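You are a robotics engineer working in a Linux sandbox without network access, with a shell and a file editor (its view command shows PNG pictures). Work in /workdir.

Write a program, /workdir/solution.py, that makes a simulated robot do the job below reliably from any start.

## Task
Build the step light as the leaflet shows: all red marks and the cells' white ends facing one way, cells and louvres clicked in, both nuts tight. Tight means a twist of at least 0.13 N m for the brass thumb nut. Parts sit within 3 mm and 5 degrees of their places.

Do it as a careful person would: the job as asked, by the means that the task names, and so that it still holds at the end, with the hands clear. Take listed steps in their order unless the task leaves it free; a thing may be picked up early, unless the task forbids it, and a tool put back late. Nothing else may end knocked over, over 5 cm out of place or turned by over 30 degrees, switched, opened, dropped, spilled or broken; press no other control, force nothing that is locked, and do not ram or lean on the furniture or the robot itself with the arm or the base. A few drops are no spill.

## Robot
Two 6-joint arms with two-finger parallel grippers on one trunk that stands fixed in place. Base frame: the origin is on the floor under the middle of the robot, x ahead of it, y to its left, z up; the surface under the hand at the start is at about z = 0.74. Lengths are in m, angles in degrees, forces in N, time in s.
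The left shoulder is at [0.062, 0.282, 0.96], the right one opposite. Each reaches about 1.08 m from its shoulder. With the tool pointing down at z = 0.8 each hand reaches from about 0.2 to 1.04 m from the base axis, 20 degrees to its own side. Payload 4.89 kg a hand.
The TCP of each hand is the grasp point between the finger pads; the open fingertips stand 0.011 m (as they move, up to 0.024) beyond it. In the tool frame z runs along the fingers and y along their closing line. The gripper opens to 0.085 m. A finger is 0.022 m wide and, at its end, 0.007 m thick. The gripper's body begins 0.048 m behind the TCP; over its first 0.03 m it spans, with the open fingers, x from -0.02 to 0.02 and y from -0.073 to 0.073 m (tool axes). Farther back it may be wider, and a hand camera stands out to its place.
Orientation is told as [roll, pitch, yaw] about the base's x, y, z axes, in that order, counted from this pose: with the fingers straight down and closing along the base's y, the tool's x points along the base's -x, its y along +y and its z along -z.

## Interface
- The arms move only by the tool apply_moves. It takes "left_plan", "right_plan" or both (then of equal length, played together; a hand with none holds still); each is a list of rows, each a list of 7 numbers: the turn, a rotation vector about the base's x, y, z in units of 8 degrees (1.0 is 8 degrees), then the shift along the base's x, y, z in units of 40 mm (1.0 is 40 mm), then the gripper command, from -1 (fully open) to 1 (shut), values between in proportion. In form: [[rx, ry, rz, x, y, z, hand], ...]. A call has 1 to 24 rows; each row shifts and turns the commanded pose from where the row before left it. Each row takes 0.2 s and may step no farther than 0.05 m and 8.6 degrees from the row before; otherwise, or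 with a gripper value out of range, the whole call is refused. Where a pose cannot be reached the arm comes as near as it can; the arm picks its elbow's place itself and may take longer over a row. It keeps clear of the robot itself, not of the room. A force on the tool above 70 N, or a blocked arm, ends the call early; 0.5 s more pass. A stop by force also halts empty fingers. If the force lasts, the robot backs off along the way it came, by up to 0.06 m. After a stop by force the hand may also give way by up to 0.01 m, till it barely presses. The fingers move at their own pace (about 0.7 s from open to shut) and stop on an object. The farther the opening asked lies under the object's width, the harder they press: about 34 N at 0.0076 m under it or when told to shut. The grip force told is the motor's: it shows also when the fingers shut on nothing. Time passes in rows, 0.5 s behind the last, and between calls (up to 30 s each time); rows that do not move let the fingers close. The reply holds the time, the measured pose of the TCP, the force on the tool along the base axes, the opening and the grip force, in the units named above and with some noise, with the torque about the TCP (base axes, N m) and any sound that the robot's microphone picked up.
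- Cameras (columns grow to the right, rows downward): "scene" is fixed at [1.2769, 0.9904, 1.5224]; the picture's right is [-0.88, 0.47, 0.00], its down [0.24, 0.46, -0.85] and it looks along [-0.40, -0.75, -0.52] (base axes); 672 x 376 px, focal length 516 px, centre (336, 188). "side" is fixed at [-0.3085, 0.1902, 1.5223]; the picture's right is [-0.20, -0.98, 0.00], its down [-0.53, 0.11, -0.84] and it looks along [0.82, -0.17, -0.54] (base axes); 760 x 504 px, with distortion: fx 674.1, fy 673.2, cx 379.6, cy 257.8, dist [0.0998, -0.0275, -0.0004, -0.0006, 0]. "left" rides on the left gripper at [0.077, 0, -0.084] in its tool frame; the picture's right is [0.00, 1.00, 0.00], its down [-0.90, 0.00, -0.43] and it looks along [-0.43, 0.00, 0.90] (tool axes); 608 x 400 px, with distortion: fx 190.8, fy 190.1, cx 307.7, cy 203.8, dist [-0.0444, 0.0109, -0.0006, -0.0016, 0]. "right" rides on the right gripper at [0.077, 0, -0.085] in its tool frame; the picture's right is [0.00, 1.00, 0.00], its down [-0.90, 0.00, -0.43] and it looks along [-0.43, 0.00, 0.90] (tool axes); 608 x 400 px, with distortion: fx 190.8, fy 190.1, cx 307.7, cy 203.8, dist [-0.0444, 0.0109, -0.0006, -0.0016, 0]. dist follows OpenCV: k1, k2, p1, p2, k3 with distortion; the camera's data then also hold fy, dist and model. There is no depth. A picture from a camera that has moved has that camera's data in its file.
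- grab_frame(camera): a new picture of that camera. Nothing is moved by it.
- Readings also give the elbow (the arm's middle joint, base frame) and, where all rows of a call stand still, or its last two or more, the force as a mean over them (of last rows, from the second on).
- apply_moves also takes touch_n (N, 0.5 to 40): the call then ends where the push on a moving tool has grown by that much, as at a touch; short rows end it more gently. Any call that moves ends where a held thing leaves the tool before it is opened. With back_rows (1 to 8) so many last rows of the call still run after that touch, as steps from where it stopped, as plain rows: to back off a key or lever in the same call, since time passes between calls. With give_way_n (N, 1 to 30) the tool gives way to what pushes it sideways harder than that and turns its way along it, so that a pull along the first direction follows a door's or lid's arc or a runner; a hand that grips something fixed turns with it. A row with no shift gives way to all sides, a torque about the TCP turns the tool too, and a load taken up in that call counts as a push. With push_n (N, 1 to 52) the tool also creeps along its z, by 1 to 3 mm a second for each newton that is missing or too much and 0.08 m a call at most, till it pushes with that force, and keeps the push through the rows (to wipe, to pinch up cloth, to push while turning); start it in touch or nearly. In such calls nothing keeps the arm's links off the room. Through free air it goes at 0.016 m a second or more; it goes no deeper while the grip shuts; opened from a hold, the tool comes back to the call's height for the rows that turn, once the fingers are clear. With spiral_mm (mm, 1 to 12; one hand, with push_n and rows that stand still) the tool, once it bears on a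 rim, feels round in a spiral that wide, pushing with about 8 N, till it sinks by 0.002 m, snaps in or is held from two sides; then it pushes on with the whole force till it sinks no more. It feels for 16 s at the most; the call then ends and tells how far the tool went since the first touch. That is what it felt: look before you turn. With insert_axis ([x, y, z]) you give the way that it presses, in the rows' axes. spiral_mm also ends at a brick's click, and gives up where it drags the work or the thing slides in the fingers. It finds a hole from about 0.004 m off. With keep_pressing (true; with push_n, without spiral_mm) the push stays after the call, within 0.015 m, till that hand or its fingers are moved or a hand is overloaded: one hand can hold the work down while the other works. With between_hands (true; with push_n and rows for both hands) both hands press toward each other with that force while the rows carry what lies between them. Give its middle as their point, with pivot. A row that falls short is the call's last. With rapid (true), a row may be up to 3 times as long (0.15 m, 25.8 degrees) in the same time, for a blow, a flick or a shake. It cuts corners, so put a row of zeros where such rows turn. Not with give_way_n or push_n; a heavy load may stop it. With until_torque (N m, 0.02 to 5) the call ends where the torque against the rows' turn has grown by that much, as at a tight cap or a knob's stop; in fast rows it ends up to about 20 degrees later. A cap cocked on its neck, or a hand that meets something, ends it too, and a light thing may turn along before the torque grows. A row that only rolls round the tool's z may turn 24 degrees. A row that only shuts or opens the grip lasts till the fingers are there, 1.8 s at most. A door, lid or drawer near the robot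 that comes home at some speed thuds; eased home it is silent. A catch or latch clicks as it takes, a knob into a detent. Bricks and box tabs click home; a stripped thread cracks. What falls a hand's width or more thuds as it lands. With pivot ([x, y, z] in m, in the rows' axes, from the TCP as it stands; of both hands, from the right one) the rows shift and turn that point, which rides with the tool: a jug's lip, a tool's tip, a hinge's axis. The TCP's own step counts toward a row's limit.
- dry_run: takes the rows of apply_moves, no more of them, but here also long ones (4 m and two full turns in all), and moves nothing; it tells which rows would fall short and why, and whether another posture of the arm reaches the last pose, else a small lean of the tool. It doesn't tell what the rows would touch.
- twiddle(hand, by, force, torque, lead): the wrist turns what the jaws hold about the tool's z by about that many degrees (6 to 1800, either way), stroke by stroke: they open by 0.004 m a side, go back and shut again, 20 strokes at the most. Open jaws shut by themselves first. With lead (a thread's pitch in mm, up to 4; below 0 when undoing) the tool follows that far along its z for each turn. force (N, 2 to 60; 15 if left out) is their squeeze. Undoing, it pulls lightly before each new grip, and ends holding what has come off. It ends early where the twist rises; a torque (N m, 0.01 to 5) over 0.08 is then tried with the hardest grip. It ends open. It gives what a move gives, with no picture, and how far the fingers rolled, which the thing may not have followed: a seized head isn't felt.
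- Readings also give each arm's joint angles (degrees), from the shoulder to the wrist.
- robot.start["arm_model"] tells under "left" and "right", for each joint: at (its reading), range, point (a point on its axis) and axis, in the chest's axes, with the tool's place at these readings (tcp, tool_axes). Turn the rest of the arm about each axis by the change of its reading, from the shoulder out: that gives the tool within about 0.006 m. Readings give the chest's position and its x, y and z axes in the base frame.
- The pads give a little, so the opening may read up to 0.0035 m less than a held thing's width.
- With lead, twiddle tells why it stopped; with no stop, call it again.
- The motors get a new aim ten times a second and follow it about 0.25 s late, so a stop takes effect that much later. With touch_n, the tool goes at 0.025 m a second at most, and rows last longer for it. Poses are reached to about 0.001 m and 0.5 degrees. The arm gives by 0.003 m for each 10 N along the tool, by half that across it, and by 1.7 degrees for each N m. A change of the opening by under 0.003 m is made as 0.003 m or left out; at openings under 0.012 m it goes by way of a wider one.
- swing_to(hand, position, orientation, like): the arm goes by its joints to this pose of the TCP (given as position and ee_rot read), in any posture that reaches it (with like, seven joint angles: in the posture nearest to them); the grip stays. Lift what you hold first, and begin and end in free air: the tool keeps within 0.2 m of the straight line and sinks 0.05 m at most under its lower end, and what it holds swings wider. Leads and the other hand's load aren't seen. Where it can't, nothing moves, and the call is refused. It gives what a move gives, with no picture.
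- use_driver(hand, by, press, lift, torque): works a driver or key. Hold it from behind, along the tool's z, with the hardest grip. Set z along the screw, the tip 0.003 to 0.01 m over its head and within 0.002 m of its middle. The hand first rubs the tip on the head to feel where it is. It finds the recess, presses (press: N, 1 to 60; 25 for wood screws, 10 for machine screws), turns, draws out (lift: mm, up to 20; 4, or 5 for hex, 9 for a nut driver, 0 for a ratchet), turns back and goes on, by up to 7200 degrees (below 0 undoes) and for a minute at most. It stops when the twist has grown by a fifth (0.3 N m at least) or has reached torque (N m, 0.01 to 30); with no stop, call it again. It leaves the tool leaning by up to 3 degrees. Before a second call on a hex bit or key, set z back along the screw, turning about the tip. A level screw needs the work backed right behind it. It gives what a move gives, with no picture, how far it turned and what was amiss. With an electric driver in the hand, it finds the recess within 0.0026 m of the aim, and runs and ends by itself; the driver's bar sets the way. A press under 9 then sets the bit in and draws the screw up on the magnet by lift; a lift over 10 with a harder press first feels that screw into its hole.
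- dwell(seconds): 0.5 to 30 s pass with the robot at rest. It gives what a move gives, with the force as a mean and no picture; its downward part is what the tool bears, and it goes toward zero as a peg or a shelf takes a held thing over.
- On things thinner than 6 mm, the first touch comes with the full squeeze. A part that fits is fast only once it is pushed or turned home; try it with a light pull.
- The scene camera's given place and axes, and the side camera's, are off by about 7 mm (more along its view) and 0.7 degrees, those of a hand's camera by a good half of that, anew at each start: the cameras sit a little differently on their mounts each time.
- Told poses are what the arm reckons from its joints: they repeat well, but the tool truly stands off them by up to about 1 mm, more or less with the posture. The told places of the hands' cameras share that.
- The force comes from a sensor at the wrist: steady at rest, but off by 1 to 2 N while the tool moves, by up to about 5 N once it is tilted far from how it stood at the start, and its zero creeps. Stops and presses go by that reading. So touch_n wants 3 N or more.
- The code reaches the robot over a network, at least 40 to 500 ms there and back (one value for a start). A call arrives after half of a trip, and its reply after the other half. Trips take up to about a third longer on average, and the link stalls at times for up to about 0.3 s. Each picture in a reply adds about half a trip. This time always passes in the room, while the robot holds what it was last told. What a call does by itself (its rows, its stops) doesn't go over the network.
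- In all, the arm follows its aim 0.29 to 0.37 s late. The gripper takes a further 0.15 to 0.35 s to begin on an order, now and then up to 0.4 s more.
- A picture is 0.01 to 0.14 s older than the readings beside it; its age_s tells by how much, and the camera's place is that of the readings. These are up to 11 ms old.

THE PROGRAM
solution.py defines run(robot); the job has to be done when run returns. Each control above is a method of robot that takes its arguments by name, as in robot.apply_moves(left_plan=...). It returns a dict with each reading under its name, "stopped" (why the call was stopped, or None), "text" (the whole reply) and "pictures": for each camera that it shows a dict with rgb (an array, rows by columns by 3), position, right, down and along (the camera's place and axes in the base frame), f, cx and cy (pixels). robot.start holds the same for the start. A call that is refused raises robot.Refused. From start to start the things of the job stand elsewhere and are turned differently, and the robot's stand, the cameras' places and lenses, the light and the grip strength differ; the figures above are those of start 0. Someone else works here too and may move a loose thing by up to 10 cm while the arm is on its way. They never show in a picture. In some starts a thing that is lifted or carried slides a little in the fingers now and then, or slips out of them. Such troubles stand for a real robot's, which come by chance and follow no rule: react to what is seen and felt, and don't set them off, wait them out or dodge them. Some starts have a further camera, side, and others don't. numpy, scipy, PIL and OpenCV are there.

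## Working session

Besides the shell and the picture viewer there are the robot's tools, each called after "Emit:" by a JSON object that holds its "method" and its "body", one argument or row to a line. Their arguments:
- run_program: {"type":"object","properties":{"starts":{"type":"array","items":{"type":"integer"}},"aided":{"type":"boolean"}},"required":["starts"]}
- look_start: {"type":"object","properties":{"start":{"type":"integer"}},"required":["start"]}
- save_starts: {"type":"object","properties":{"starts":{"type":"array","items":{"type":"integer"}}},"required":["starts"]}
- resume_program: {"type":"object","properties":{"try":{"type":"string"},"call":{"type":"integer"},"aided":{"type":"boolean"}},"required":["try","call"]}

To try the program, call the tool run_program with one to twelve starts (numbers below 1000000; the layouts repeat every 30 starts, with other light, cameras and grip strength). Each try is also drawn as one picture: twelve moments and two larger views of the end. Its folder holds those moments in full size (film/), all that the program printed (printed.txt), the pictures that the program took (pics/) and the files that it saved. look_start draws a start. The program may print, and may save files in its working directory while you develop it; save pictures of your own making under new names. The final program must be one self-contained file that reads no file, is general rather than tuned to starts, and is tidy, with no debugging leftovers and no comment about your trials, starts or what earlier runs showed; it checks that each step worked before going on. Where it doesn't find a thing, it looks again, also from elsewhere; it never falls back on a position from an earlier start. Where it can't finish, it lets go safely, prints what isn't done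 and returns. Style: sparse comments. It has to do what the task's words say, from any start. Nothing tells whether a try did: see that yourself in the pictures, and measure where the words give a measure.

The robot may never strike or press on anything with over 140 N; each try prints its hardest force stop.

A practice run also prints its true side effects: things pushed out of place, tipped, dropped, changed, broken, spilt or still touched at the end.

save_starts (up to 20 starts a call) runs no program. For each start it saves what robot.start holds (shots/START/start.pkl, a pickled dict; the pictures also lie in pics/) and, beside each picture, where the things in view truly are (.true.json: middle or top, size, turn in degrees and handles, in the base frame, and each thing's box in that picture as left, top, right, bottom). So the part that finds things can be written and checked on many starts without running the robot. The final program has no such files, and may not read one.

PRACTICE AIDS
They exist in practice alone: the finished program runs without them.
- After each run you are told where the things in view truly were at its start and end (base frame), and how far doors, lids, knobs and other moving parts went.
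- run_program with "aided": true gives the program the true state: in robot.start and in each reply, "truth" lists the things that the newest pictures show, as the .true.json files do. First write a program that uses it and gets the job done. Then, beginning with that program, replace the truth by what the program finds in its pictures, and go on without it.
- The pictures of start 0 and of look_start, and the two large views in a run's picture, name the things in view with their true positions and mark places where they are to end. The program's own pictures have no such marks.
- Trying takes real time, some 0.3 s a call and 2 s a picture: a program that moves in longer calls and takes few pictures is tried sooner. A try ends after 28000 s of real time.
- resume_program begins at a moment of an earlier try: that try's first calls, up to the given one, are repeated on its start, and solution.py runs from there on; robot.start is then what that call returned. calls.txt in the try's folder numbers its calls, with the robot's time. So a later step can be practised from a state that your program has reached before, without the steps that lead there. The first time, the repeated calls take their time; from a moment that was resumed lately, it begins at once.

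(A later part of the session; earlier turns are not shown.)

View /workdir/tmp/a.png

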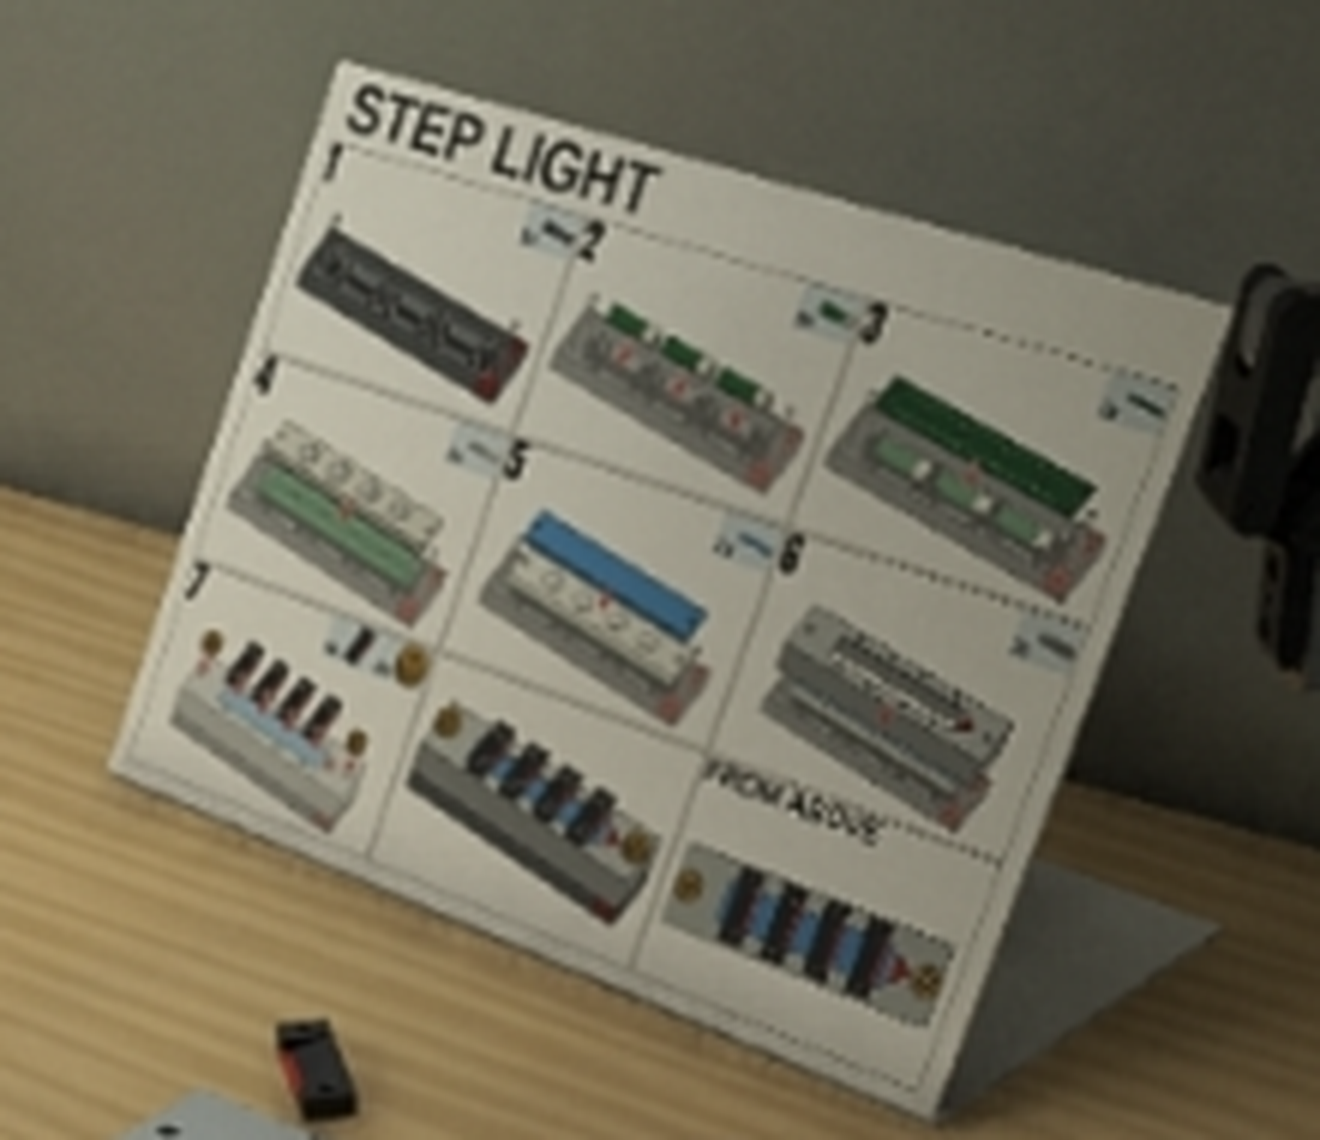

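View /workdir/tmp/b.png

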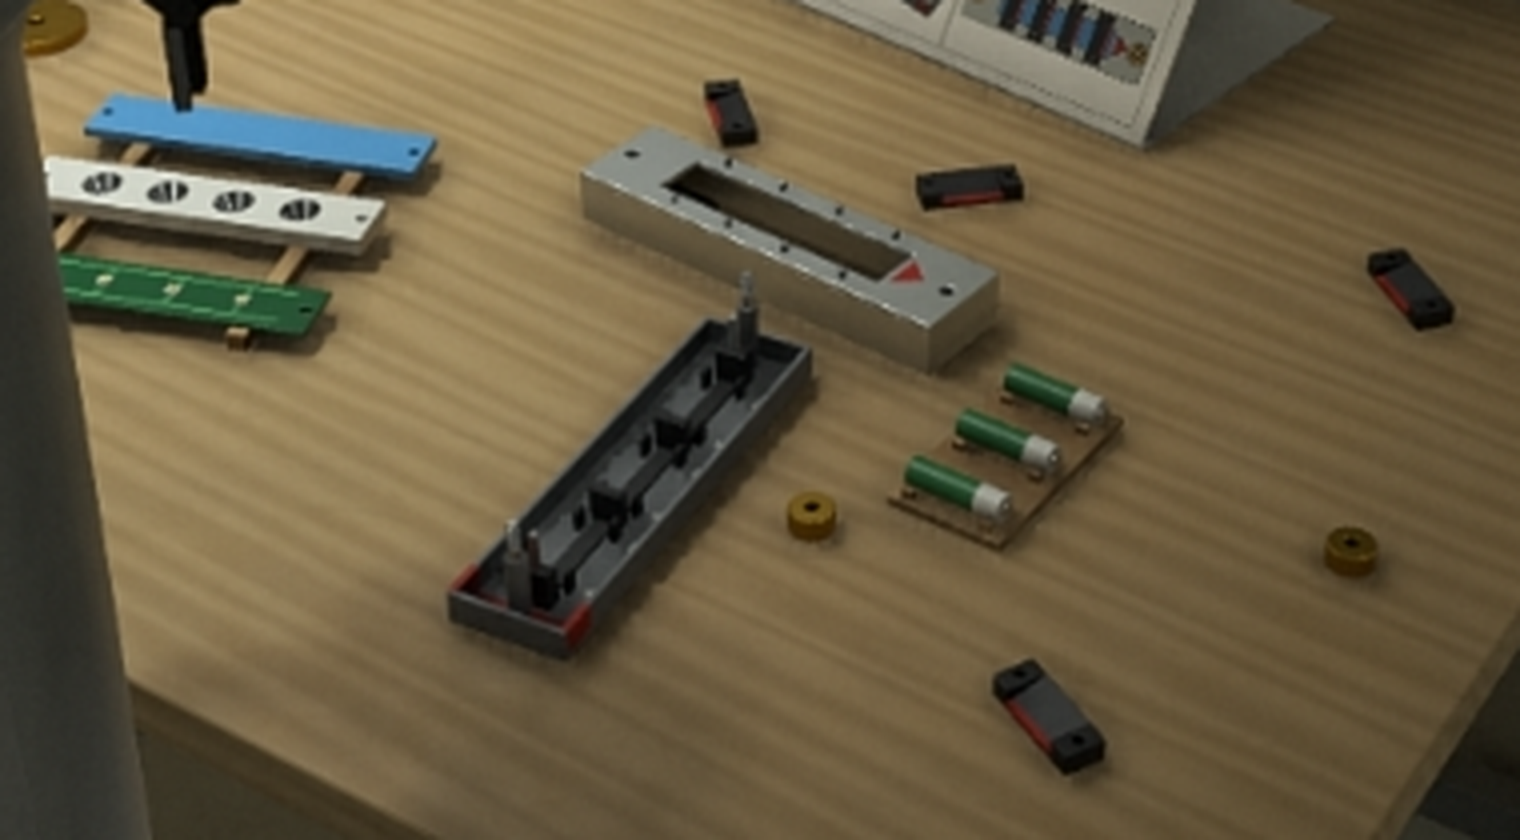

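```bash
cd /workdir; cat > solution.py <<'E'
import numpy as np, pickle, time
from scipy.spatial.transform import Rotation as Rot
R0=np.diag([-1.,1,-1])
def rot(rpy): return Rot.from_euler('xyz',rpy,degrees=True).as_matrix()@R0
class A:
    def __init__(s,robot):
        s.r=robot; s.last=robot.start; s.g={'left':-1,'right':-1}
    def pose(s,h): return np.array(s.last[h+'_position']),rot(s.last[h+'_ee_rot'])
    def go(s,h,p,R,**k):
        p0,Ra=s.pose(h)
        rv=Rot.from_matrix(R@Ra.T).as_rotvec(degrees=True); d=np.array(p)-p0
        n=int(max(1,np.ceil(np.linalg.norm(d)/0.04),np.ceil(np.linalg.norm(rv)/8)))
        rows=[list(rv/n/8)+list(d/n/0.04)+[s.g[h]]]*n
        while rows:
            s.last=s.r.apply_moves(**{h+'_plan':rows[:24]},**k); rows=rows[24:]
        return s.last
def run(robot):
    a=A(robot)
    print(robot.start.keys())
    T=robot.start['truth']
    print(type(T)); print(T)
    r=a.go('left',[0.62,0.08,0.90],rot([0,0,0]))
    print(r['text']); print(r.keys(), list(r['pictures']))
    r=robot.grab_frame(camera='left'); print(r['text']); print(r.keys(), list(r['pictures']))
    print({k:v for k,v in r['pictures']['left'].items() if k!='rgb'})
    r=robot.dry_run(left_plan=[[0,0,0,12,0,-2,-1]]); print(r)
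    r=a.go('left',[0.62,0.08,0.90],rot([0,0,0]))
    print(r['text'])
    r=robot.dwell(seconds=1); print(r)
E
```

```text
(no output)
```

Emit:
{"method": "run_program", "body": {
  "starts": [0],
  "aided": true
}}

```text
start 0: the program ran to its end; ended at 6 s after 5 calls; force stops 0; side effects: none; picture: runs/003_start0/film.png
truly, at the start (base frame, m): step light housing middle [0.642, 0.077, 0.769], turned 141.0 degrees; green lamp board middle [0.837, 0.296, 0.751], turned -116.0 degrees; white reflector middle [0.902, 0.265, 0.755], turned -116.0 degrees; blue lens middle [0.967, 0.233, 0.753], turned -116.0 degrees; step light cover middle [0.804, -0.02, 0.757], turned -140.0 degrees; green cell middle [0.599, -0.059, 0.753], turned -137.0 degrees; green cell middle [0.628, -0.09, 0.753], turned -137.0 degrees; green cell middle [0.657, -0.12, 0.753], turned -137.0 degrees; brass thumb nut middle [0.531, -0.217, 0.746], turned -178.0 degrees; brass thumb nut middle [0.603, 0.007, 0.746], turned 33.0 degrees; black louvre middle [0.951, -0.018, 0.745], turned 91.0 degrees; black louvre middle [0.85, -0.128, 0.745], turned 179.0 degrees; black louvre middle [0.715, -0.319, 0.745], turned 95.0 degrees; black louvre middle [0.462, -0.062, 0.745], turned 107.0 degrees; cell rest middle [0.627, -0.089, 0.746], turned -137.0 degrees; parts rest middle [0.902, 0.265, 0.745], turned -116.0 degrees
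truly, at the end (base frame, m): step light housing middle [0.642, 0.077, 0.769], turned 141.0 degrees; green lamp board middle [0.837, 0.296, 0.751], turned -116.0 degrees; white reflector middle [0.902, 0.265, 0.755], turned -116.0 degrees; blue lens middle [0.967, 0.233, 0.753], turned -116.0 degrees; step light cover middle [0.804, -0.02, 0.757], turned -140.0 degrees; green cell middle [0.599, -0.059, 0.753], turned -137.0 degrees; green cell middle [0.628, -0.09, 0.753], turned -137.0 degrees; green cell middle [0.657, -0.12, 0.753], turned -137.0 degrees; brass thumb nut middle [0.531, -0.217, 0.746], turned -178.0 degrees; brass thumb nut middle [0.603, 0.007, 0.746], turned 33.0 degrees; black louvre middle [0.951, -0.018, 0.745], turned 91.0 degrees; black louvre middle [0.85, -0.128, 0.745], turned 179.0 degrees; black louvre middle [0.715, -0.319, 0.745], turned 95.0 degrees; black louvre middle [0.462, -0.062, 0.745], turned 107.0 degrees; cell rest middle [0.627, -0.089, 0.746], turned -137.0 degrees; parts rest middle [0.902, 0.265, 0.745], turned -116.0 degrees
90.0, 3.9], 'right_elbow': [0.081, -0.4121, 1.3839], 'chest position': [0.0, 0.0001, 0.96], 'chest axes': [[1.0, 0.0, 0.0], [0.0, 1.0, 0.0], [0.0, 0.0, 1.0]], 'truth': [{'name': 'step light housing', 'centre': [0.642, 0.077, 0.769], 'size': [0.224, 0.058, 0.058], 'yaw': 141.0, 'tilt': 0, 'foot_top_z': [0.74, 0.798]}, {'name': 'green lamp board', 'centre': [0.837, 0.296, 0.751], 'size': [0.186, 0.036, 0.003], 'yaw': -116.0, 'tilt': 0, 'foot_top_z': [0.75, 0.753]}, {'name': 'white reflector', 'centre': [0.902, 0.265, 0.755], 'size': [0.186, 0.036, 0.01], 'yaw': -116.0, 'tilt': 0, 'foot_top_z': [0.75, 0.76]}, {'name': 'blue lens', 'centre': [0.967, 0.233, 0.753], 'size': [0.186, 0.036, 0.006], 'yaw':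 -116.0, 'tilt': 0, 'foot_top_z': [0.75, 0.756]}, {'name': 'step light cover', 'centre': [0.804, -0.02, 0.757], 'size': [0.224, 0.058, 0.035], 'yaw': -140.0, 'tilt': 0, 'foot_top_z': [0.74, 0.775]}, {'name': 'green cell', 'centre': [0.599, -0.059, 0.753], 'size': [0.05, 0.014, 0.014], 'yaw': -137.0, 'tilt': 8, 'foot_top_z': [0.745, 0.761]}, {'name': 'green cell', 'centre': [0.628, -0.09, 0.753], 'size': [0.05, 0.014, 0.014], 'yaw': -137.0, 'tilt': 8, 'foot_top_z': [0.745, 0.761]}, {'name': 'green cell', 'centre': [0.657, -0.12, 0.753], 'size': [0.05, 0.014, 0.014], 'yaw': -137.0, 'tilt': 8, 'foot_top_z': [0.745, 0.761]}, {'name': 'brass thumb nut', 'centre': [0.531, -0.217, 0.746], 'size': [0.022, 0.022, 0.012], 'yaw': -178.0, 'tilt': 0, 'foot_top_z': [0.74, 0.752]}, {'name': 'brass thumb nut', 'centre': [0.603, 0.007, 0.746], 'size': [0.022, 0.022, 0.012], 'yaw': 33.0, 'tilt': 0, 'foot_top_z': [0.74, 0.752]}, {'name': 'black louvre', 'centre': [0.951, -0.018, 0.745], 'size': [0.02, 0.054, 0.011], 'yaw': 91.0, 'tilt': 0, 'foot_top_z': [0.74, 0.751]}, {'name': 'black louvre', 'centre': [0.85, -0.128, 0.745], 'size': [0.02, 0.054, 0.011], 'yaw': 179.0, 'tilt': 0, 'foot_top_z': [0.74, 0.751]}, {'name': 'black louvre', 'centre': [0.715, -0.319, 0.745], 'size': [0.02, 0.054, 0.011], 'yaw': 95.0, 'tilt': 0, 'foot_top_z': [0.74, 0.751]}, {'name': 'black louvre', 'centre': [0.462, -0.062, 0.745], 'size': [0.02, 0.054, 0.011], 'yaw': 107.0, 'tilt': 0, 'foot_top_z': [0.74, 0.751]}, {'name': 'cell rest', 'centre': [0.627, -0.089, 0.746], 'size': [0.06, 0.11, 0.012], 'yaw': -137.0, 'tilt': 0, 'foot_top_z': [0.74, 0.752]}, {'name': 'parts rest', 'centre': [0.902, 0.265, 0.745], 'size': [0.13, 0.19, 0.01], 'yaw': -116.0, 'tilt': 0, 'foot_top_z': [0.74, 0.75]}], 'pictures': {}}
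```

```bash
cd /workdir; ls -R runs/003_start0; cut -c1-600 runs/003_start0/printed.txt | tail -n +4; cat runs/003_start0/calls.txt
```

```text
runs/003_start0:
calls.txt
film
film.png
pics
printed.txt
solution.py

runs/003_start0/film:
00_0s.png
01_0s.png
02_0s.png
03_6s.png
04_6s.png
05_6s.png
06_6s.png
07_6s.png
08_6s.png
09_6s.png
10_6s.png
11_6s.png

runs/003_start0/pics:
000_left.json
000_left.png
000_right.json
000_right.png
000_scene.json
000_scene.png
000_side.json
000_side.png
002_left.json
002_left.png
clock: 2.8
left_position: [0.6203, 0.0811, 0.9001]
left_ee_rot: [0.0, 0.0, 0.0]
left_ft_force: [0.6, 0.4, 0.0]
left_torque: [-0.06, 0.07, -0.02]
left_gripper_width: 0.0853
left_gripper_force: 0.0
left_joint angles: [19.4, 28.0, 0.0, 91.5, 119.6, 90.0, 19.4]
left_elbow: [0.246, 0.3471, 1.3351]
right_position: [0.5584, -0.2515, 1.0803]
right_ee_rot: [0.0, -0.1, 0.1]
right_ft_force: [0.5, 0.2, 0.2]
right_torque: [-0.03, 0.08, 0.0]
right_gripper_width: 0.0853
right_gripper_force: 0.1
right_joint angles: [3.9, 2.9, 0.0, 96.3, 99.3, 90.0, 3.9]
right_elbow: [0.081, -0.4121, 1.3839]
left joints allow a turn about the tool's z of: [190.0, -150.0]
chest position: [0.0, 0.0001, 0.96]
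chest axes: [[1.0, 0.0, 0.0], [0.0, 1.0, -0.0001], [0.0, 0.0001, 1.0]]
dict_keys(['stopped', 'text', 'clock', 'left_position', 'left_ee_rot', 'left_ft_force', 'left_torque', 'left_gripper_width', 'left_gripper_force', 'left_joint angles', 'left_elbow', 'right_position', 'right_ee_rot', 'right_ft_force', 'right_torque', 'right_gripper_width', 'right_gripper_force', 'right_joint angles', 'right_elbow', "left joints allow a turn about the tool's z of", 'chest position', 'chest axes', 'truth', 'pictures']) []
taken
dict_keys(['stopped', 'text', 'taken', 'truth', 'pictures']) ['left']
{'position': array([0.5423, 0.0821, 0.9852]), 'right': array([-2.6e-03,  1.0e+00,  2.0e-04]), 'down': array([0.9023, 0.0022, 0.4311]), 'along': array([ 0.4311,  0.0014, -0.9023]), 'f': 190.8, 'cx': 307.7, 'cy': 203.8, 'fy': 190.1, 'dist': array([-0.0444,  0.0109, -0.0006, -0.0016,  0.    ]), 'model': 'radial', 'age_s': 0.045}
{'stopped': None, 'text': 'left hand would fall short: row 1 (row 1: joint 3 at its end (1 is at the shoulder); short by 0.191 m and 0.0 degrees; no clear posture reaches the last pose from here)', 'left hand would fall short': 'row 1 (row 1: joint 3 at its end (1 is at the shoulder); short by 0.191 m and 0.0 degrees; no clear posture reaches the last pose from here)', 'truth': [{'name': 'step light housing', 'centre': [0.642, 0.077, 0.769], 'size': [0.224, 0.058, 0.058], 'yaw': 141.0, 'tilt': 0, 'foot_top_z': [0.74, 0.798]}, {'name': 'green lamp board', 'centre': [0.837, 0.296, 0.751], 'size'
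clock: 4.2
left_position: [0.6197, 0.0802, 0.8999]
left_ee_rot: [0.0, 0.0, 0.0]
left_ft_force: [0.2, 0.3, 0.0]
left_torque: [-0.05, 0.0, -0.01]
left_gripper_width: 0.0853
left_gripper_force: 0.1
left_joint angles: [19.5, 28.0, 0.0, 91.5, 119.5, 90.0, 19.5]
left_elbow: [0.246, 0.3471, 1.3351]
right_position: [0.5584, -0.2516, 1.0804]
right_ee_rot: [0.0, -0.1, 0.1]
right_ft_force: [0.2, 0.2, 0.3]
right_torque: [-0.05, 0.04, 0.0]
right_gripper_width: 0.0853
right_gripper_force: 0.0
right_joint angles: [3.9, 2.9, 0.0, 96.3, 99.3, 90.0, 3.9]
right_elbow: [0.081, -0.4121, 1.3839]
left joints allow a turn about the tool's z of: [190.0, -150.0]
chest position: [0.0, 0.0001, 0.96]
chest axes: [[1.0, 0.0, 0.0], [0.0, 1.0, 0.0], [0.0, 0.0, 1.0]]
{'stopped': None, 'text': 'clock: 5.8\nleft_position: [0.6198, 0.0802, 0.8999]\nleft_ee_rot: [0.0, 0.0, 0.0]\nleft_ft_force: [0.2, 0.4, 0.1]\nleft_mean force: [0.39, 0.3, 0.08]\nleft_torque: [-0.06, 0.0, -0.02]\nleft_gripper_width: 0.0853\nleft_gripper_force: 0.1\nleft_joint angles: [19.5, 28.0, 0.0, 91.5, 119.5, 90.0, 19.5]\nleft_elbow: [0.246, 0.3471, 1.3351]\nright_position: [0.5584, -0.2516, 1.0804]\nright_ee_rot: [0.0, -0.1, 0.1]\nright_ft_force: [0.2, 0.2, 0.4]\nright_mean force: [0.31, 0.14, 0.37]\nright_torque: [-0.04, 0.03, 0.0]\nright_gripper_width: 0.0853\nright_gripper_force: 0.2\n
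1 2.8 s apply_moves
2 2.9 s grab_frame
3 3.2 s dry_run
4 4.2 s apply_moves
5 5.8 s dwell
```

```bash
cd /workdir; cat > cam.py <<'E'
import numpy as np, json, cv2
from PIL import Image
def load(path):
    c=json.load(open(path.replace('.png','.json')))
    c={k:(np.array(v) if isinstance(v,list) else v) for k,v in c.items()}
    c['rgb']=np.array(Image.open(path).convert('RGB'))
    return c
def K(c): return np.array([[c['f'],0,c['cx']],[0,c.get('fy',c['f']),c['cy']],[0,0,1.]])
def Rm(c): return np.array([c['right'],c['down'],c['along']]).T
def proj(c,P):
    q=(np.atleast_2d(P)-c['position'])@Rm(c)
    return cv2.projectPoints(q.astype(float),np.zeros(3),np.zeros(3),K(c),np.array(c.get('dist',np.zeros(5)),float))[0].reshape(-1,2)
def ray(c,uv):
    n=cv2.undistortPoints(np.array(uv,float).reshape(-1,1,2),K(c),np.array(c.get('dist',np.zeros(5)),float)).reshape(-1,2)
    return np.c_[n,np.ones(len(n))]@Rm(c).T
def onz(c,uv,z):
    r=ray(c,uv); return c['position']+r*((z-c['position'][2])/r[:,2:3])
E
python3 -c "
from cam import *
c=load('shots/0/pics/000_side.png')
print(onz(c,[[318,188],[456,246]],0.74))
import json
for t in json.load(open('shots/3/pics/000_side.true.json'))['things']+json.load(open('shots/3/pics/000_scene.true.json'))['things']+json.load(open('shots/3/pics/000_right.true.json'))['things']:
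    if 'leaflet' in t['name']: print(t)
"
python3 - <<'E'
from PIL import Image
W=Image.new('RGB',(1520,1008))
for i,s in enumerate([1,2,12,28]):
    W.paste(Image.open(f'/workdir/shots/{s}/pics/000_side.png'),((i%2)*760,(i//2)*504))
W.save('/workdir/tmp/a.png')
E
```

```text
[[ 1.23210782  0.03216837  0.74      ]
 [ 0.89211219 -0.22911646  0.74      ]]
{'name': 'step light leaflet', 'centre': [0.999, -0.207, 0.873], 'size': [0.42, 0.193, 0.265], 'yaw': -137.0, 'tilt': 0, 'foot_top_z': [0.74, 1.005], 'box': [413, 5, 654, 287]}
{'name': 'step light leaflet', 'centre': [0.999, -0.207, 0.873], 'size': [0.42, 0.193, 0.265], 'yaw': -137.0, 'tilt': 0, 'foot_top_z': [0.74, 1.005], 'box': [96, 6, 285, 211]}
{'name': 'step light leaflet', 'centre': [0.999, -0.207, 0.873], 'size': [0.42, 0.193, 0.265], 'yaw': -137.0, 'tilt': 0, 'foot_top_z': [0.74, 1.005], 'box': [150, 222, 387, 409]}
```

View /workdir/tmp/a.png

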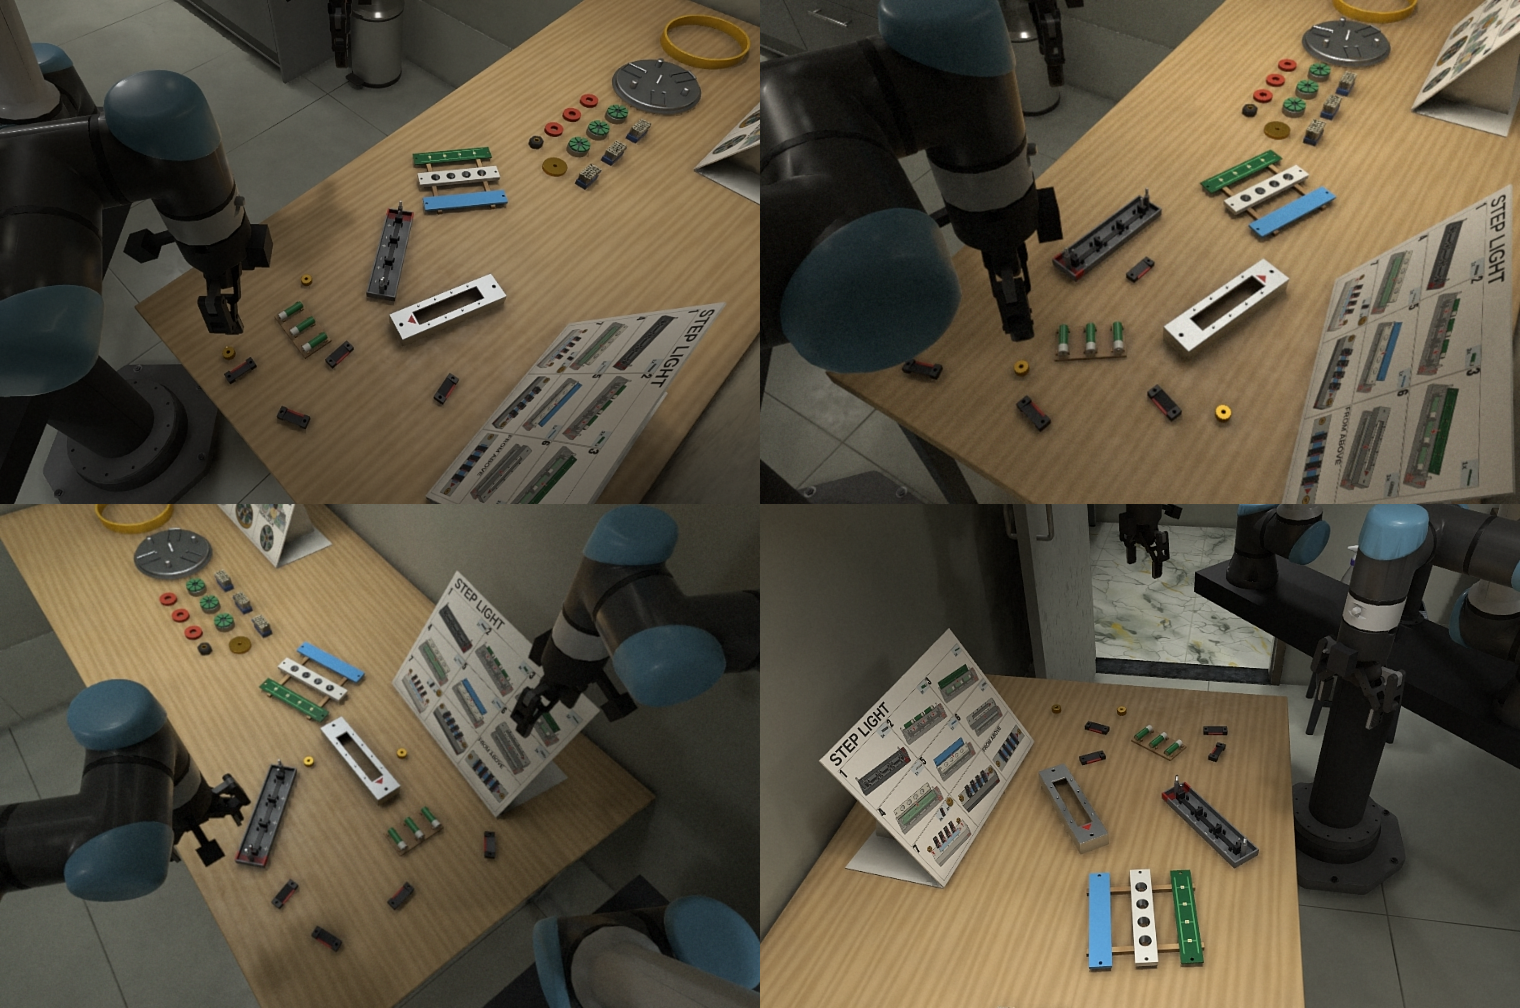

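```bash
cd /workdir; cat > base.py <<'E'
import numpy as np, pickle, time
from scipy.spatial.transform import Rotation as Rot
R0=np.diag([-1.,1,-1])
def rot(rpy): return Rot.from_euler('xyz',rpy,degrees=True).as_matrix()@R0
def ory(yaw,tilt=0,roll=0): return Rot.from_euler('xyz',[roll,tilt,yaw],degrees=True).as_matrix()@R0
class A:
    def __init__(s,robot):
        s.r=robot; s.last=robot.start; s.g={'left':-1,'right':-1}; s.log=[]
    def pose(s,h): return np.array(s.last[h+'_position']),rot(s.last[h+'_ee_rot'])
    def go(s,h,p,R,settle=2,**k):
        p0,Ra=s.pose(h)
        rv=Rot.from_matrix(R@Ra.T).as_rotvec(degrees=True); d=np.array(p)-p0
        n=int(max(1,np.ceil(np.linalg.norm(d)/0.04),np.ceil(np.linalg.norm(rv)/8)))
        rows=[list(rv/n/8)+list(d/n/0.04)+[s.g[h]]]*n+[[0]*6+[s.g[h]]]*settle
        while rows:
            s.last=s.r.apply_moves(**{h+'_plan':rows[:24]},**k); rows=rows[24:]
            if s.last['stopped']: print('stopped',s.last['stopped']); break
        return s.last
    def snap(s,h,name):
        r=s.r.grab_frame(camera=h)
        s.log.append(dict(name=name,hand=h,pic=r['pictures'][h],read={k:v for k,v in s.last.items() if k not in('pictures',)}))
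        print(len(s.log)-1,name,h,s.last.get(h+'_position'),s.last.get(h+'_ee_rot'))
        return r['pictures'][h]
    def view(s,h,name,target,yaw,tilt,dist,off=12):
        R=ory(yaw,tilt)
        a=np.radians(25.5-off)
        d=R@np.array([-np.sin(a),0,np.cos(a)])
        p=np.array(target)-d*dist-R@np.array([0.077,0,-0.084])
        s.go(h,p,R); return s.snap(h,name)
    def save(s): pickle.dump(s.log,open('log.pkl','wb'))
E
cat base.py > solution.py; cat >> solution.py <<'E'
def run(robot):
    a=A(robot)
    H=np.array([0.642,0.077,0.76]); u=np.array([np.cos(np.radians(141)),np.sin(np.radians(141)),0])
    a.go('right',[0.45,-0.45,1.05],ory(0))
    a.view('left','housing',H,51,0,0.17,off=22)
    a.view('left','housing',H+u*0.06,51,0,0.16,off=22)
    a.view('left','housing',H-u*0.06,51,0,0.16,off=22)
    a.view('left','housing',H,51,-25,0.16,off=22)
    a.view('left','housing',H+u*0.07,51,-30,0.14,off=22)
    a.view('left','housing',H-u*0.07,51,-30,0.14,off=22)
    a.view('left','housing',H,-39,0,0.18,off=22)
    a.view('left','housing',H+u*0.05,-39,-25,0.17,off=22)
    a.view('left','housing',H,-129,0,0.17,off=22)
    a.view('left','housing',H,-129,-25,0.16,off=22)
    a.go('left',[0.7,0.1,0.92],ory(-50))
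    C=np.array([0.804,-0.02,0.775]); u=np.array([np.cos(np.radians(-140)),np.sin(np.radians(-140)),0])
    a.view('left','cover',C,-50,0,0.14,off=22)
    a.view('left','cover',C+u*0.05,-50,0,0.125,off=22)
    a.view('left','cover',C,-50,-30,0.14,off=22)
    a.view('left','cover',C,40,0,0.14,off=22)
    a.go('left',[0.8,0.2,0.92],ory(-26))
    for P in ([0.837,0.296,0.753],[0.902,0.265,0.76],[0.967,0.233,0.756]):
        a.view('left','plate',P,-26,0,0.125,off=22)
    a.view('left','plate',[0.837,0.296,0.753],-26,-30,0.13,off=22)
    a.view('left','plate',[0.902,0.265,0.76],64,-25,0.16,off=22)
    a.go('left',[0.6,0.35,1.0],ory(0))
    a.go('right',[0.6,-0.15,0.95],ory(0))
    P=[0.628,-0.09,0.755]
    a.view('right','cells',P,43,0,0.125,off=22)
    a.view('right','cells',P,-47,0,0.125,off=22)
    a.view('right','cells',P,-47,-35,0.12,off=22)
    a.view('right','cells',P,43,-35,0.12,off=22)
    a.go('right',[0.6,-0.2,0.9],ory(0))
    P=[0.715,-0.319,0.745]
    a.view('right','louvre',P,5,0,0.12,off=22)
    a.view('right','louvre',P,5,-35,0.10,off=18)
    a.view('right','louvre',P,95,0,0.12,off=22)
    a.view('right','louvre',P,95,-35,0.10,off=18)
    a.view('right','louvre',P,-85,-35,0.10,off=18)
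    a.go('right',[0.6,-0.2,0.9],ory(0))
    P=[0.531,-0.217,0.746]
    a.view('right','nut',P,0,0,0.12,off=22)
    a.view('right','nut',P,0,-35,0.10,off=18)
    a.go('right',[0.75,-0.1,0.98],ory(-52,-30))
    c=np.array([1.062,-0.098,0.74]); n=np.array([np.cos(np.radians(-52.5)),np.sin(np.radians(-52.5)),0]); t=np.array([-n[1],n[0],0])
    for k,(dt,hh) in enumerate([(0.0,0.14),(-0.1,0.09),(-0.1,0.19),(0.08,0.19),(0.08,0.09)]):
        a.view('right','leaflet',c+t*dt+n*hh*0.6+[0,0,hh],-52.5,-45,0.22 if k==0 else 0.17,off=22)
    a.save()
E
```

```text
(no output)
```

Emit:
{"method": "run_program", "body": {
  "starts": [0],
  "aided": true
}}

```text
start 0: the program ran to its end; ended at 114 s after 79 calls; force stops 0; side effects: none; picture: runs/004_start0/film.png
truly, at the start (base frame, m): step light housing middle [0.642, 0.077, 0.769], turned 141.0 degrees; green lamp board middle [0.837, 0.296, 0.751], turned -116.0 degrees; white reflector middle [0.902, 0.265, 0.755], turned -116.0 degrees; blue lens middle [0.967, 0.233, 0.753], turned -116.0 degrees; step light cover middle [0.804, -0.02, 0.757], turned -140.0 degrees; green cell middle [0.599, -0.059, 0.753], turned -137.0 degrees; green cell middle [0.628, -0.09, 0.753], turned -137.0 degrees; green cell middle [0.657, -0.12, 0.753], turned -137.0 degrees; brass thumb nut middle [0.531, -0.217, 0.746], turned -178.0 degrees; brass thumb nut middle [0.603, 0.007, 0.746], turned 33.0 degrees; black louvre middle [0.951, -0.018, 0.745], turned 91.0 degrees; black louvre middle [0.85, -0.128, 0.745], turned 179.0 degrees; black louvre middle [0.715, -0.319, 0.745], turned 95.0 degrees; black louvre middle [0.462, -0.062, 0.745], turned 107.0 degrees; cell rest middle [0.627, -0.089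, 0.746], turned -137.0 degrees; parts rest middle [0.902, 0.265, 0.745], turned -116.0 degrees
truly, at the end (base frame, m): step light housing middle [0.642, 0.077, 0.769], turned 141.0 degrees; green lamp board middle [0.837, 0.296, 0.751], turned -116.0 degrees; white reflector middle [0.902, 0.265, 0.755], turned -116.0 degrees; blue lens middle [0.967, 0.233, 0.753], turned -116.0 degrees; step light cover middle [0.804, -0.02, 0.757], turned -140.0 degrees; green cell middle [0.599, -0.059, 0.753], turned -137.0 degrees; green cell middle [0.628, -0.09, 0.753], turned -137.0 degrees; green cell middle [0.657, -0.12, 0.753], turned -137.0 degrees; brass thumb nut middle [0.531, -0.217, 0.746], turned -178.0 degrees; brass thumb nut middle [0.603, 0.007, 0.746], turned 33.0 degrees; black louvre middle [0.951, -0.018, 0.745], turned 91.0 degrees; black louvre middle [0.85, -0.128, 0.745], turned 179.0 degrees; black louvre middle [0.715, -0.319, 0.745], turned 95.0 degrees; black louvre middle [0.462, -0.062, 0.745], turned 107.0 degrees; step light leaflet middle [1.097, -0.179, 0.873], turned -143.0 degrees; parts rest middle [0.902, 0.265, 0.745], turned -116.0 degrees
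0 housing left [0.6837, 0.129, 0.8454] [0.0, -0.2, 51.1]
1 housing left [0.6378, 0.1671, 0.8363] [-0.2, 0.3, 51.1]
2 housing left [0.7302, 0.0917, 0.8357] [0.2, -0.2, 51.1]
3 housing left [0.6605, 0.0993, 0.8571] [0.0, -25.0, 50.7]
4 housing left [0.6074, 0.1459, 0.8422] [0.2, -29.7, 51.1]
5 housing left [0.7163, 0.0575, 0.8425] [0.0, -30.3, 50.7]
6 housing left [0.6934, 0.0355, 0.8556] [0.0, -0.1, -38.5]
7 housing left [0.6215, 0.0939, 0.8663] [0.2, -24.8, -39.1]
8 housing left [0.6004, 0.0244, 0.8458] [-0.1, -0.1, -129.2]
9 housing left [0.6234, 0.0548, 0.8574] [-0.3, -24.9, -128.8]
10 cover left [0.8406, -0.0652, 0.8342] [0.4, -0.1, -50.2]
11 cover left [0.8105, -0.1047, 0.8165] [-0.1, -0.2, -49.7]
12 cover left [0.8245, -0.0442, 0.8567] [-0.1, -30.0, -50.0]
13 cover left [0.8567, 0.0243, 0.8306] [0.0, 0.2, 39.7]
14 plate left [0.8992, 0.265, 0.7937] [0.3, -0.2, -25.8]
15 plate left [0.964, 0.2351, 0.8004] [0.0, 0.0, -26.3]
16 plate left [0.964, 0.2351, 0.8006] [0.0, 0.0, -26.3]
17 plate left [0.8696, 0.2798, 0.8272] [-0.2, -30.0, -25.8]
18 plate left [0.915, 0.291, 0.8574] [0.2, -25.2, 63.8]
19 cells right [0.6791, -0.0429, 0.7959] [0.3, 0.1, 42.6]
20 cells right [0.6756, -0.1413, 0.7961] [-0.4, 0.3, -46.7]
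21 cells right [0.653, -0.1168, 0.8244] [0.3, -35.2, -47.1]
22 cells right [0.6545, -0.0658, 0.8244] [0.0, -35.3, 42.9]
23 louvre right [0.7851, -0.3129, 0.7799] [-0.3, 0.0, 4.8]
24 louvre right [0.7578, -0.3155, 0.7943] [0.1, -35.1, 5.3]
25 louvre right [0.7095, -0.2494, 0.7812] [-0.1, 0.2, 95.0]
26 louvre right [0.7107, -0.2758, 0.7936] [0.3, -35.1, 95.1]
27 louvre right [0.7149, -0.3115, 0.7939] [0.8, -35.2, 171.3]
28 nut right [0.6004, -0.216, 0.7816] [-0.2, 0.1, 0.3]
29 nut right [0.5751, -0.2175, 0.795] [0.4, -35.3, -0.2]
30 leaflet right [0.9425, -0.1155, 1.003] [0.0, -38.5, -52.0]
31 leaflet right [0.989, -0.1729, 0.954] [0.2, -43.6, -52.6]
32 leaflet right [0.9918, -0.1789, 0.9605] [0.4, -43.8, -52.5]
33 leaflet right [0.9918, -0.179, 0.9605] [0.4, -43.8, -52.5]
34 leaflet right [0.9927, -0.1779, 0.9606] [0.7, -43.8, -52.5]
```

```bash
cd /workdir; ls runs/004_start0; cat > mont.py <<'E'
import sys,pickle
from PIL import Image, ImageDraw
import numpy as np
def mont(ims,cols,path,labels=None):
    w=max(i.width for i in ims); h=max(i.height for i in ims)
    W=Image.new('RGB',(w*cols,h*((len(ims)+cols-1)//cols)))
    for k,i in enumerate(ims):
        i=i.copy()
        if labels: ImageDraw.Draw(i).text((3,3),str(labels[k]),fill=(255,255,0))
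        W.paste(i,((k%cols)*w,(k//cols)*h))
    W.save(path)
def crop(rgb,box,s,gamma=1.0):
    a=(255*(rgb/255.)**gamma).astype(np.uint8)
    im=Image.fromarray(a).crop(box); return im.resize((int(im.width*s),int(im.height*s)),Image.BICUBIC)
E
python3 -c "
from mont import *
L=pickle.load(open('runs/004_start0/log.pkl','rb'))
mont([crop(L[i]['pic']['rgb'],(120,40,500,220),4,0.7) for i in (0,3)],1,'tmp/a.png')
mont([crop(L[i]['pic']['rgb'],(0,0,608,400),1.2,0.8) for i in (4,5,6,7)],2,'tmp/b.png')
"
```

```text
calls.txt
film
film.png
log.pkl
pics
printed.txt
solution.py
```

View /workdir/tmp/a.png

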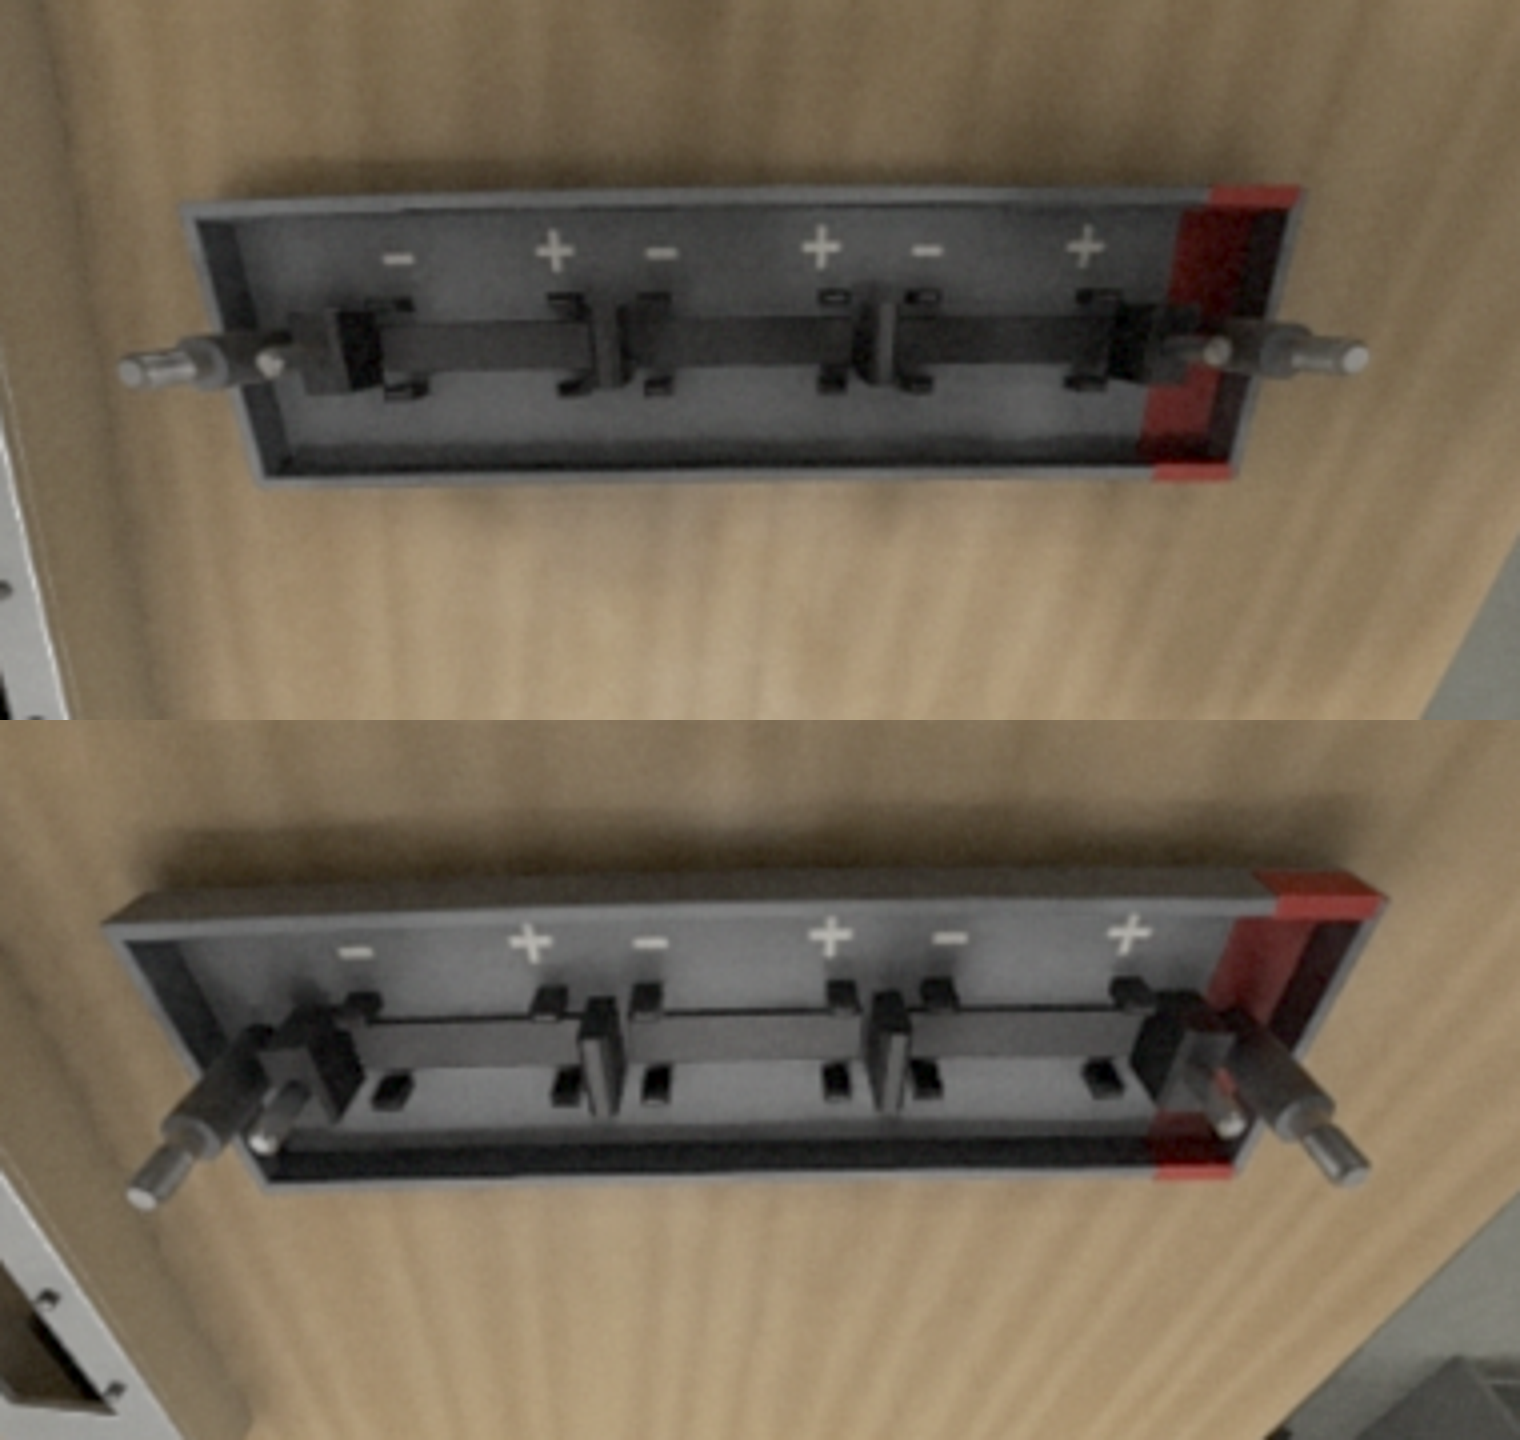

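View /workdir/tmp/b.png

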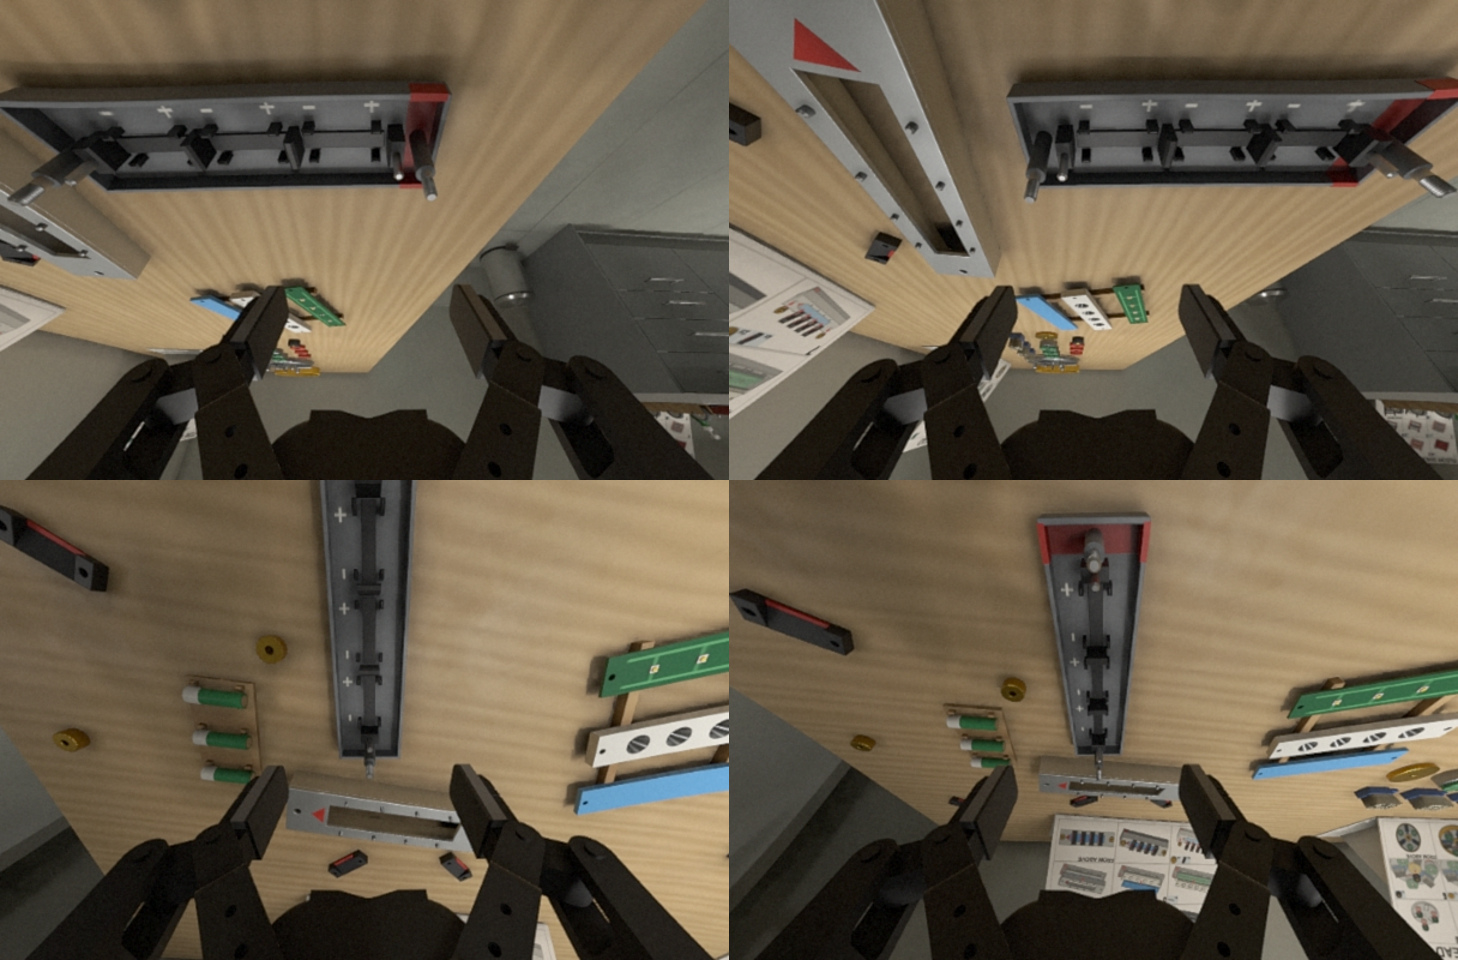

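```bash
cd /workdir; python3 -c "
from mont import *
L=pickle.load(open('runs/004_start0/log.pkl','rb'))
mont([crop(L[i]['pic']['rgb'],(70,60,540,200),3,0.8) for i in (10,12,14,15)],1,'tmp/a.png')
mont([crop(L[i]['pic']['rgb'],(230,60,390,200),3.2,0.7) for i in (19,21,22,23,24,25,26,28,29)],3,'tmp/b.png')
mont([crop(L[i]['pic']['rgb'],(60,0,548,260),3,0.9).rotate(180) for i in (30,31)],1,'tmp/c.png')
"
```

```text
(no output)
```

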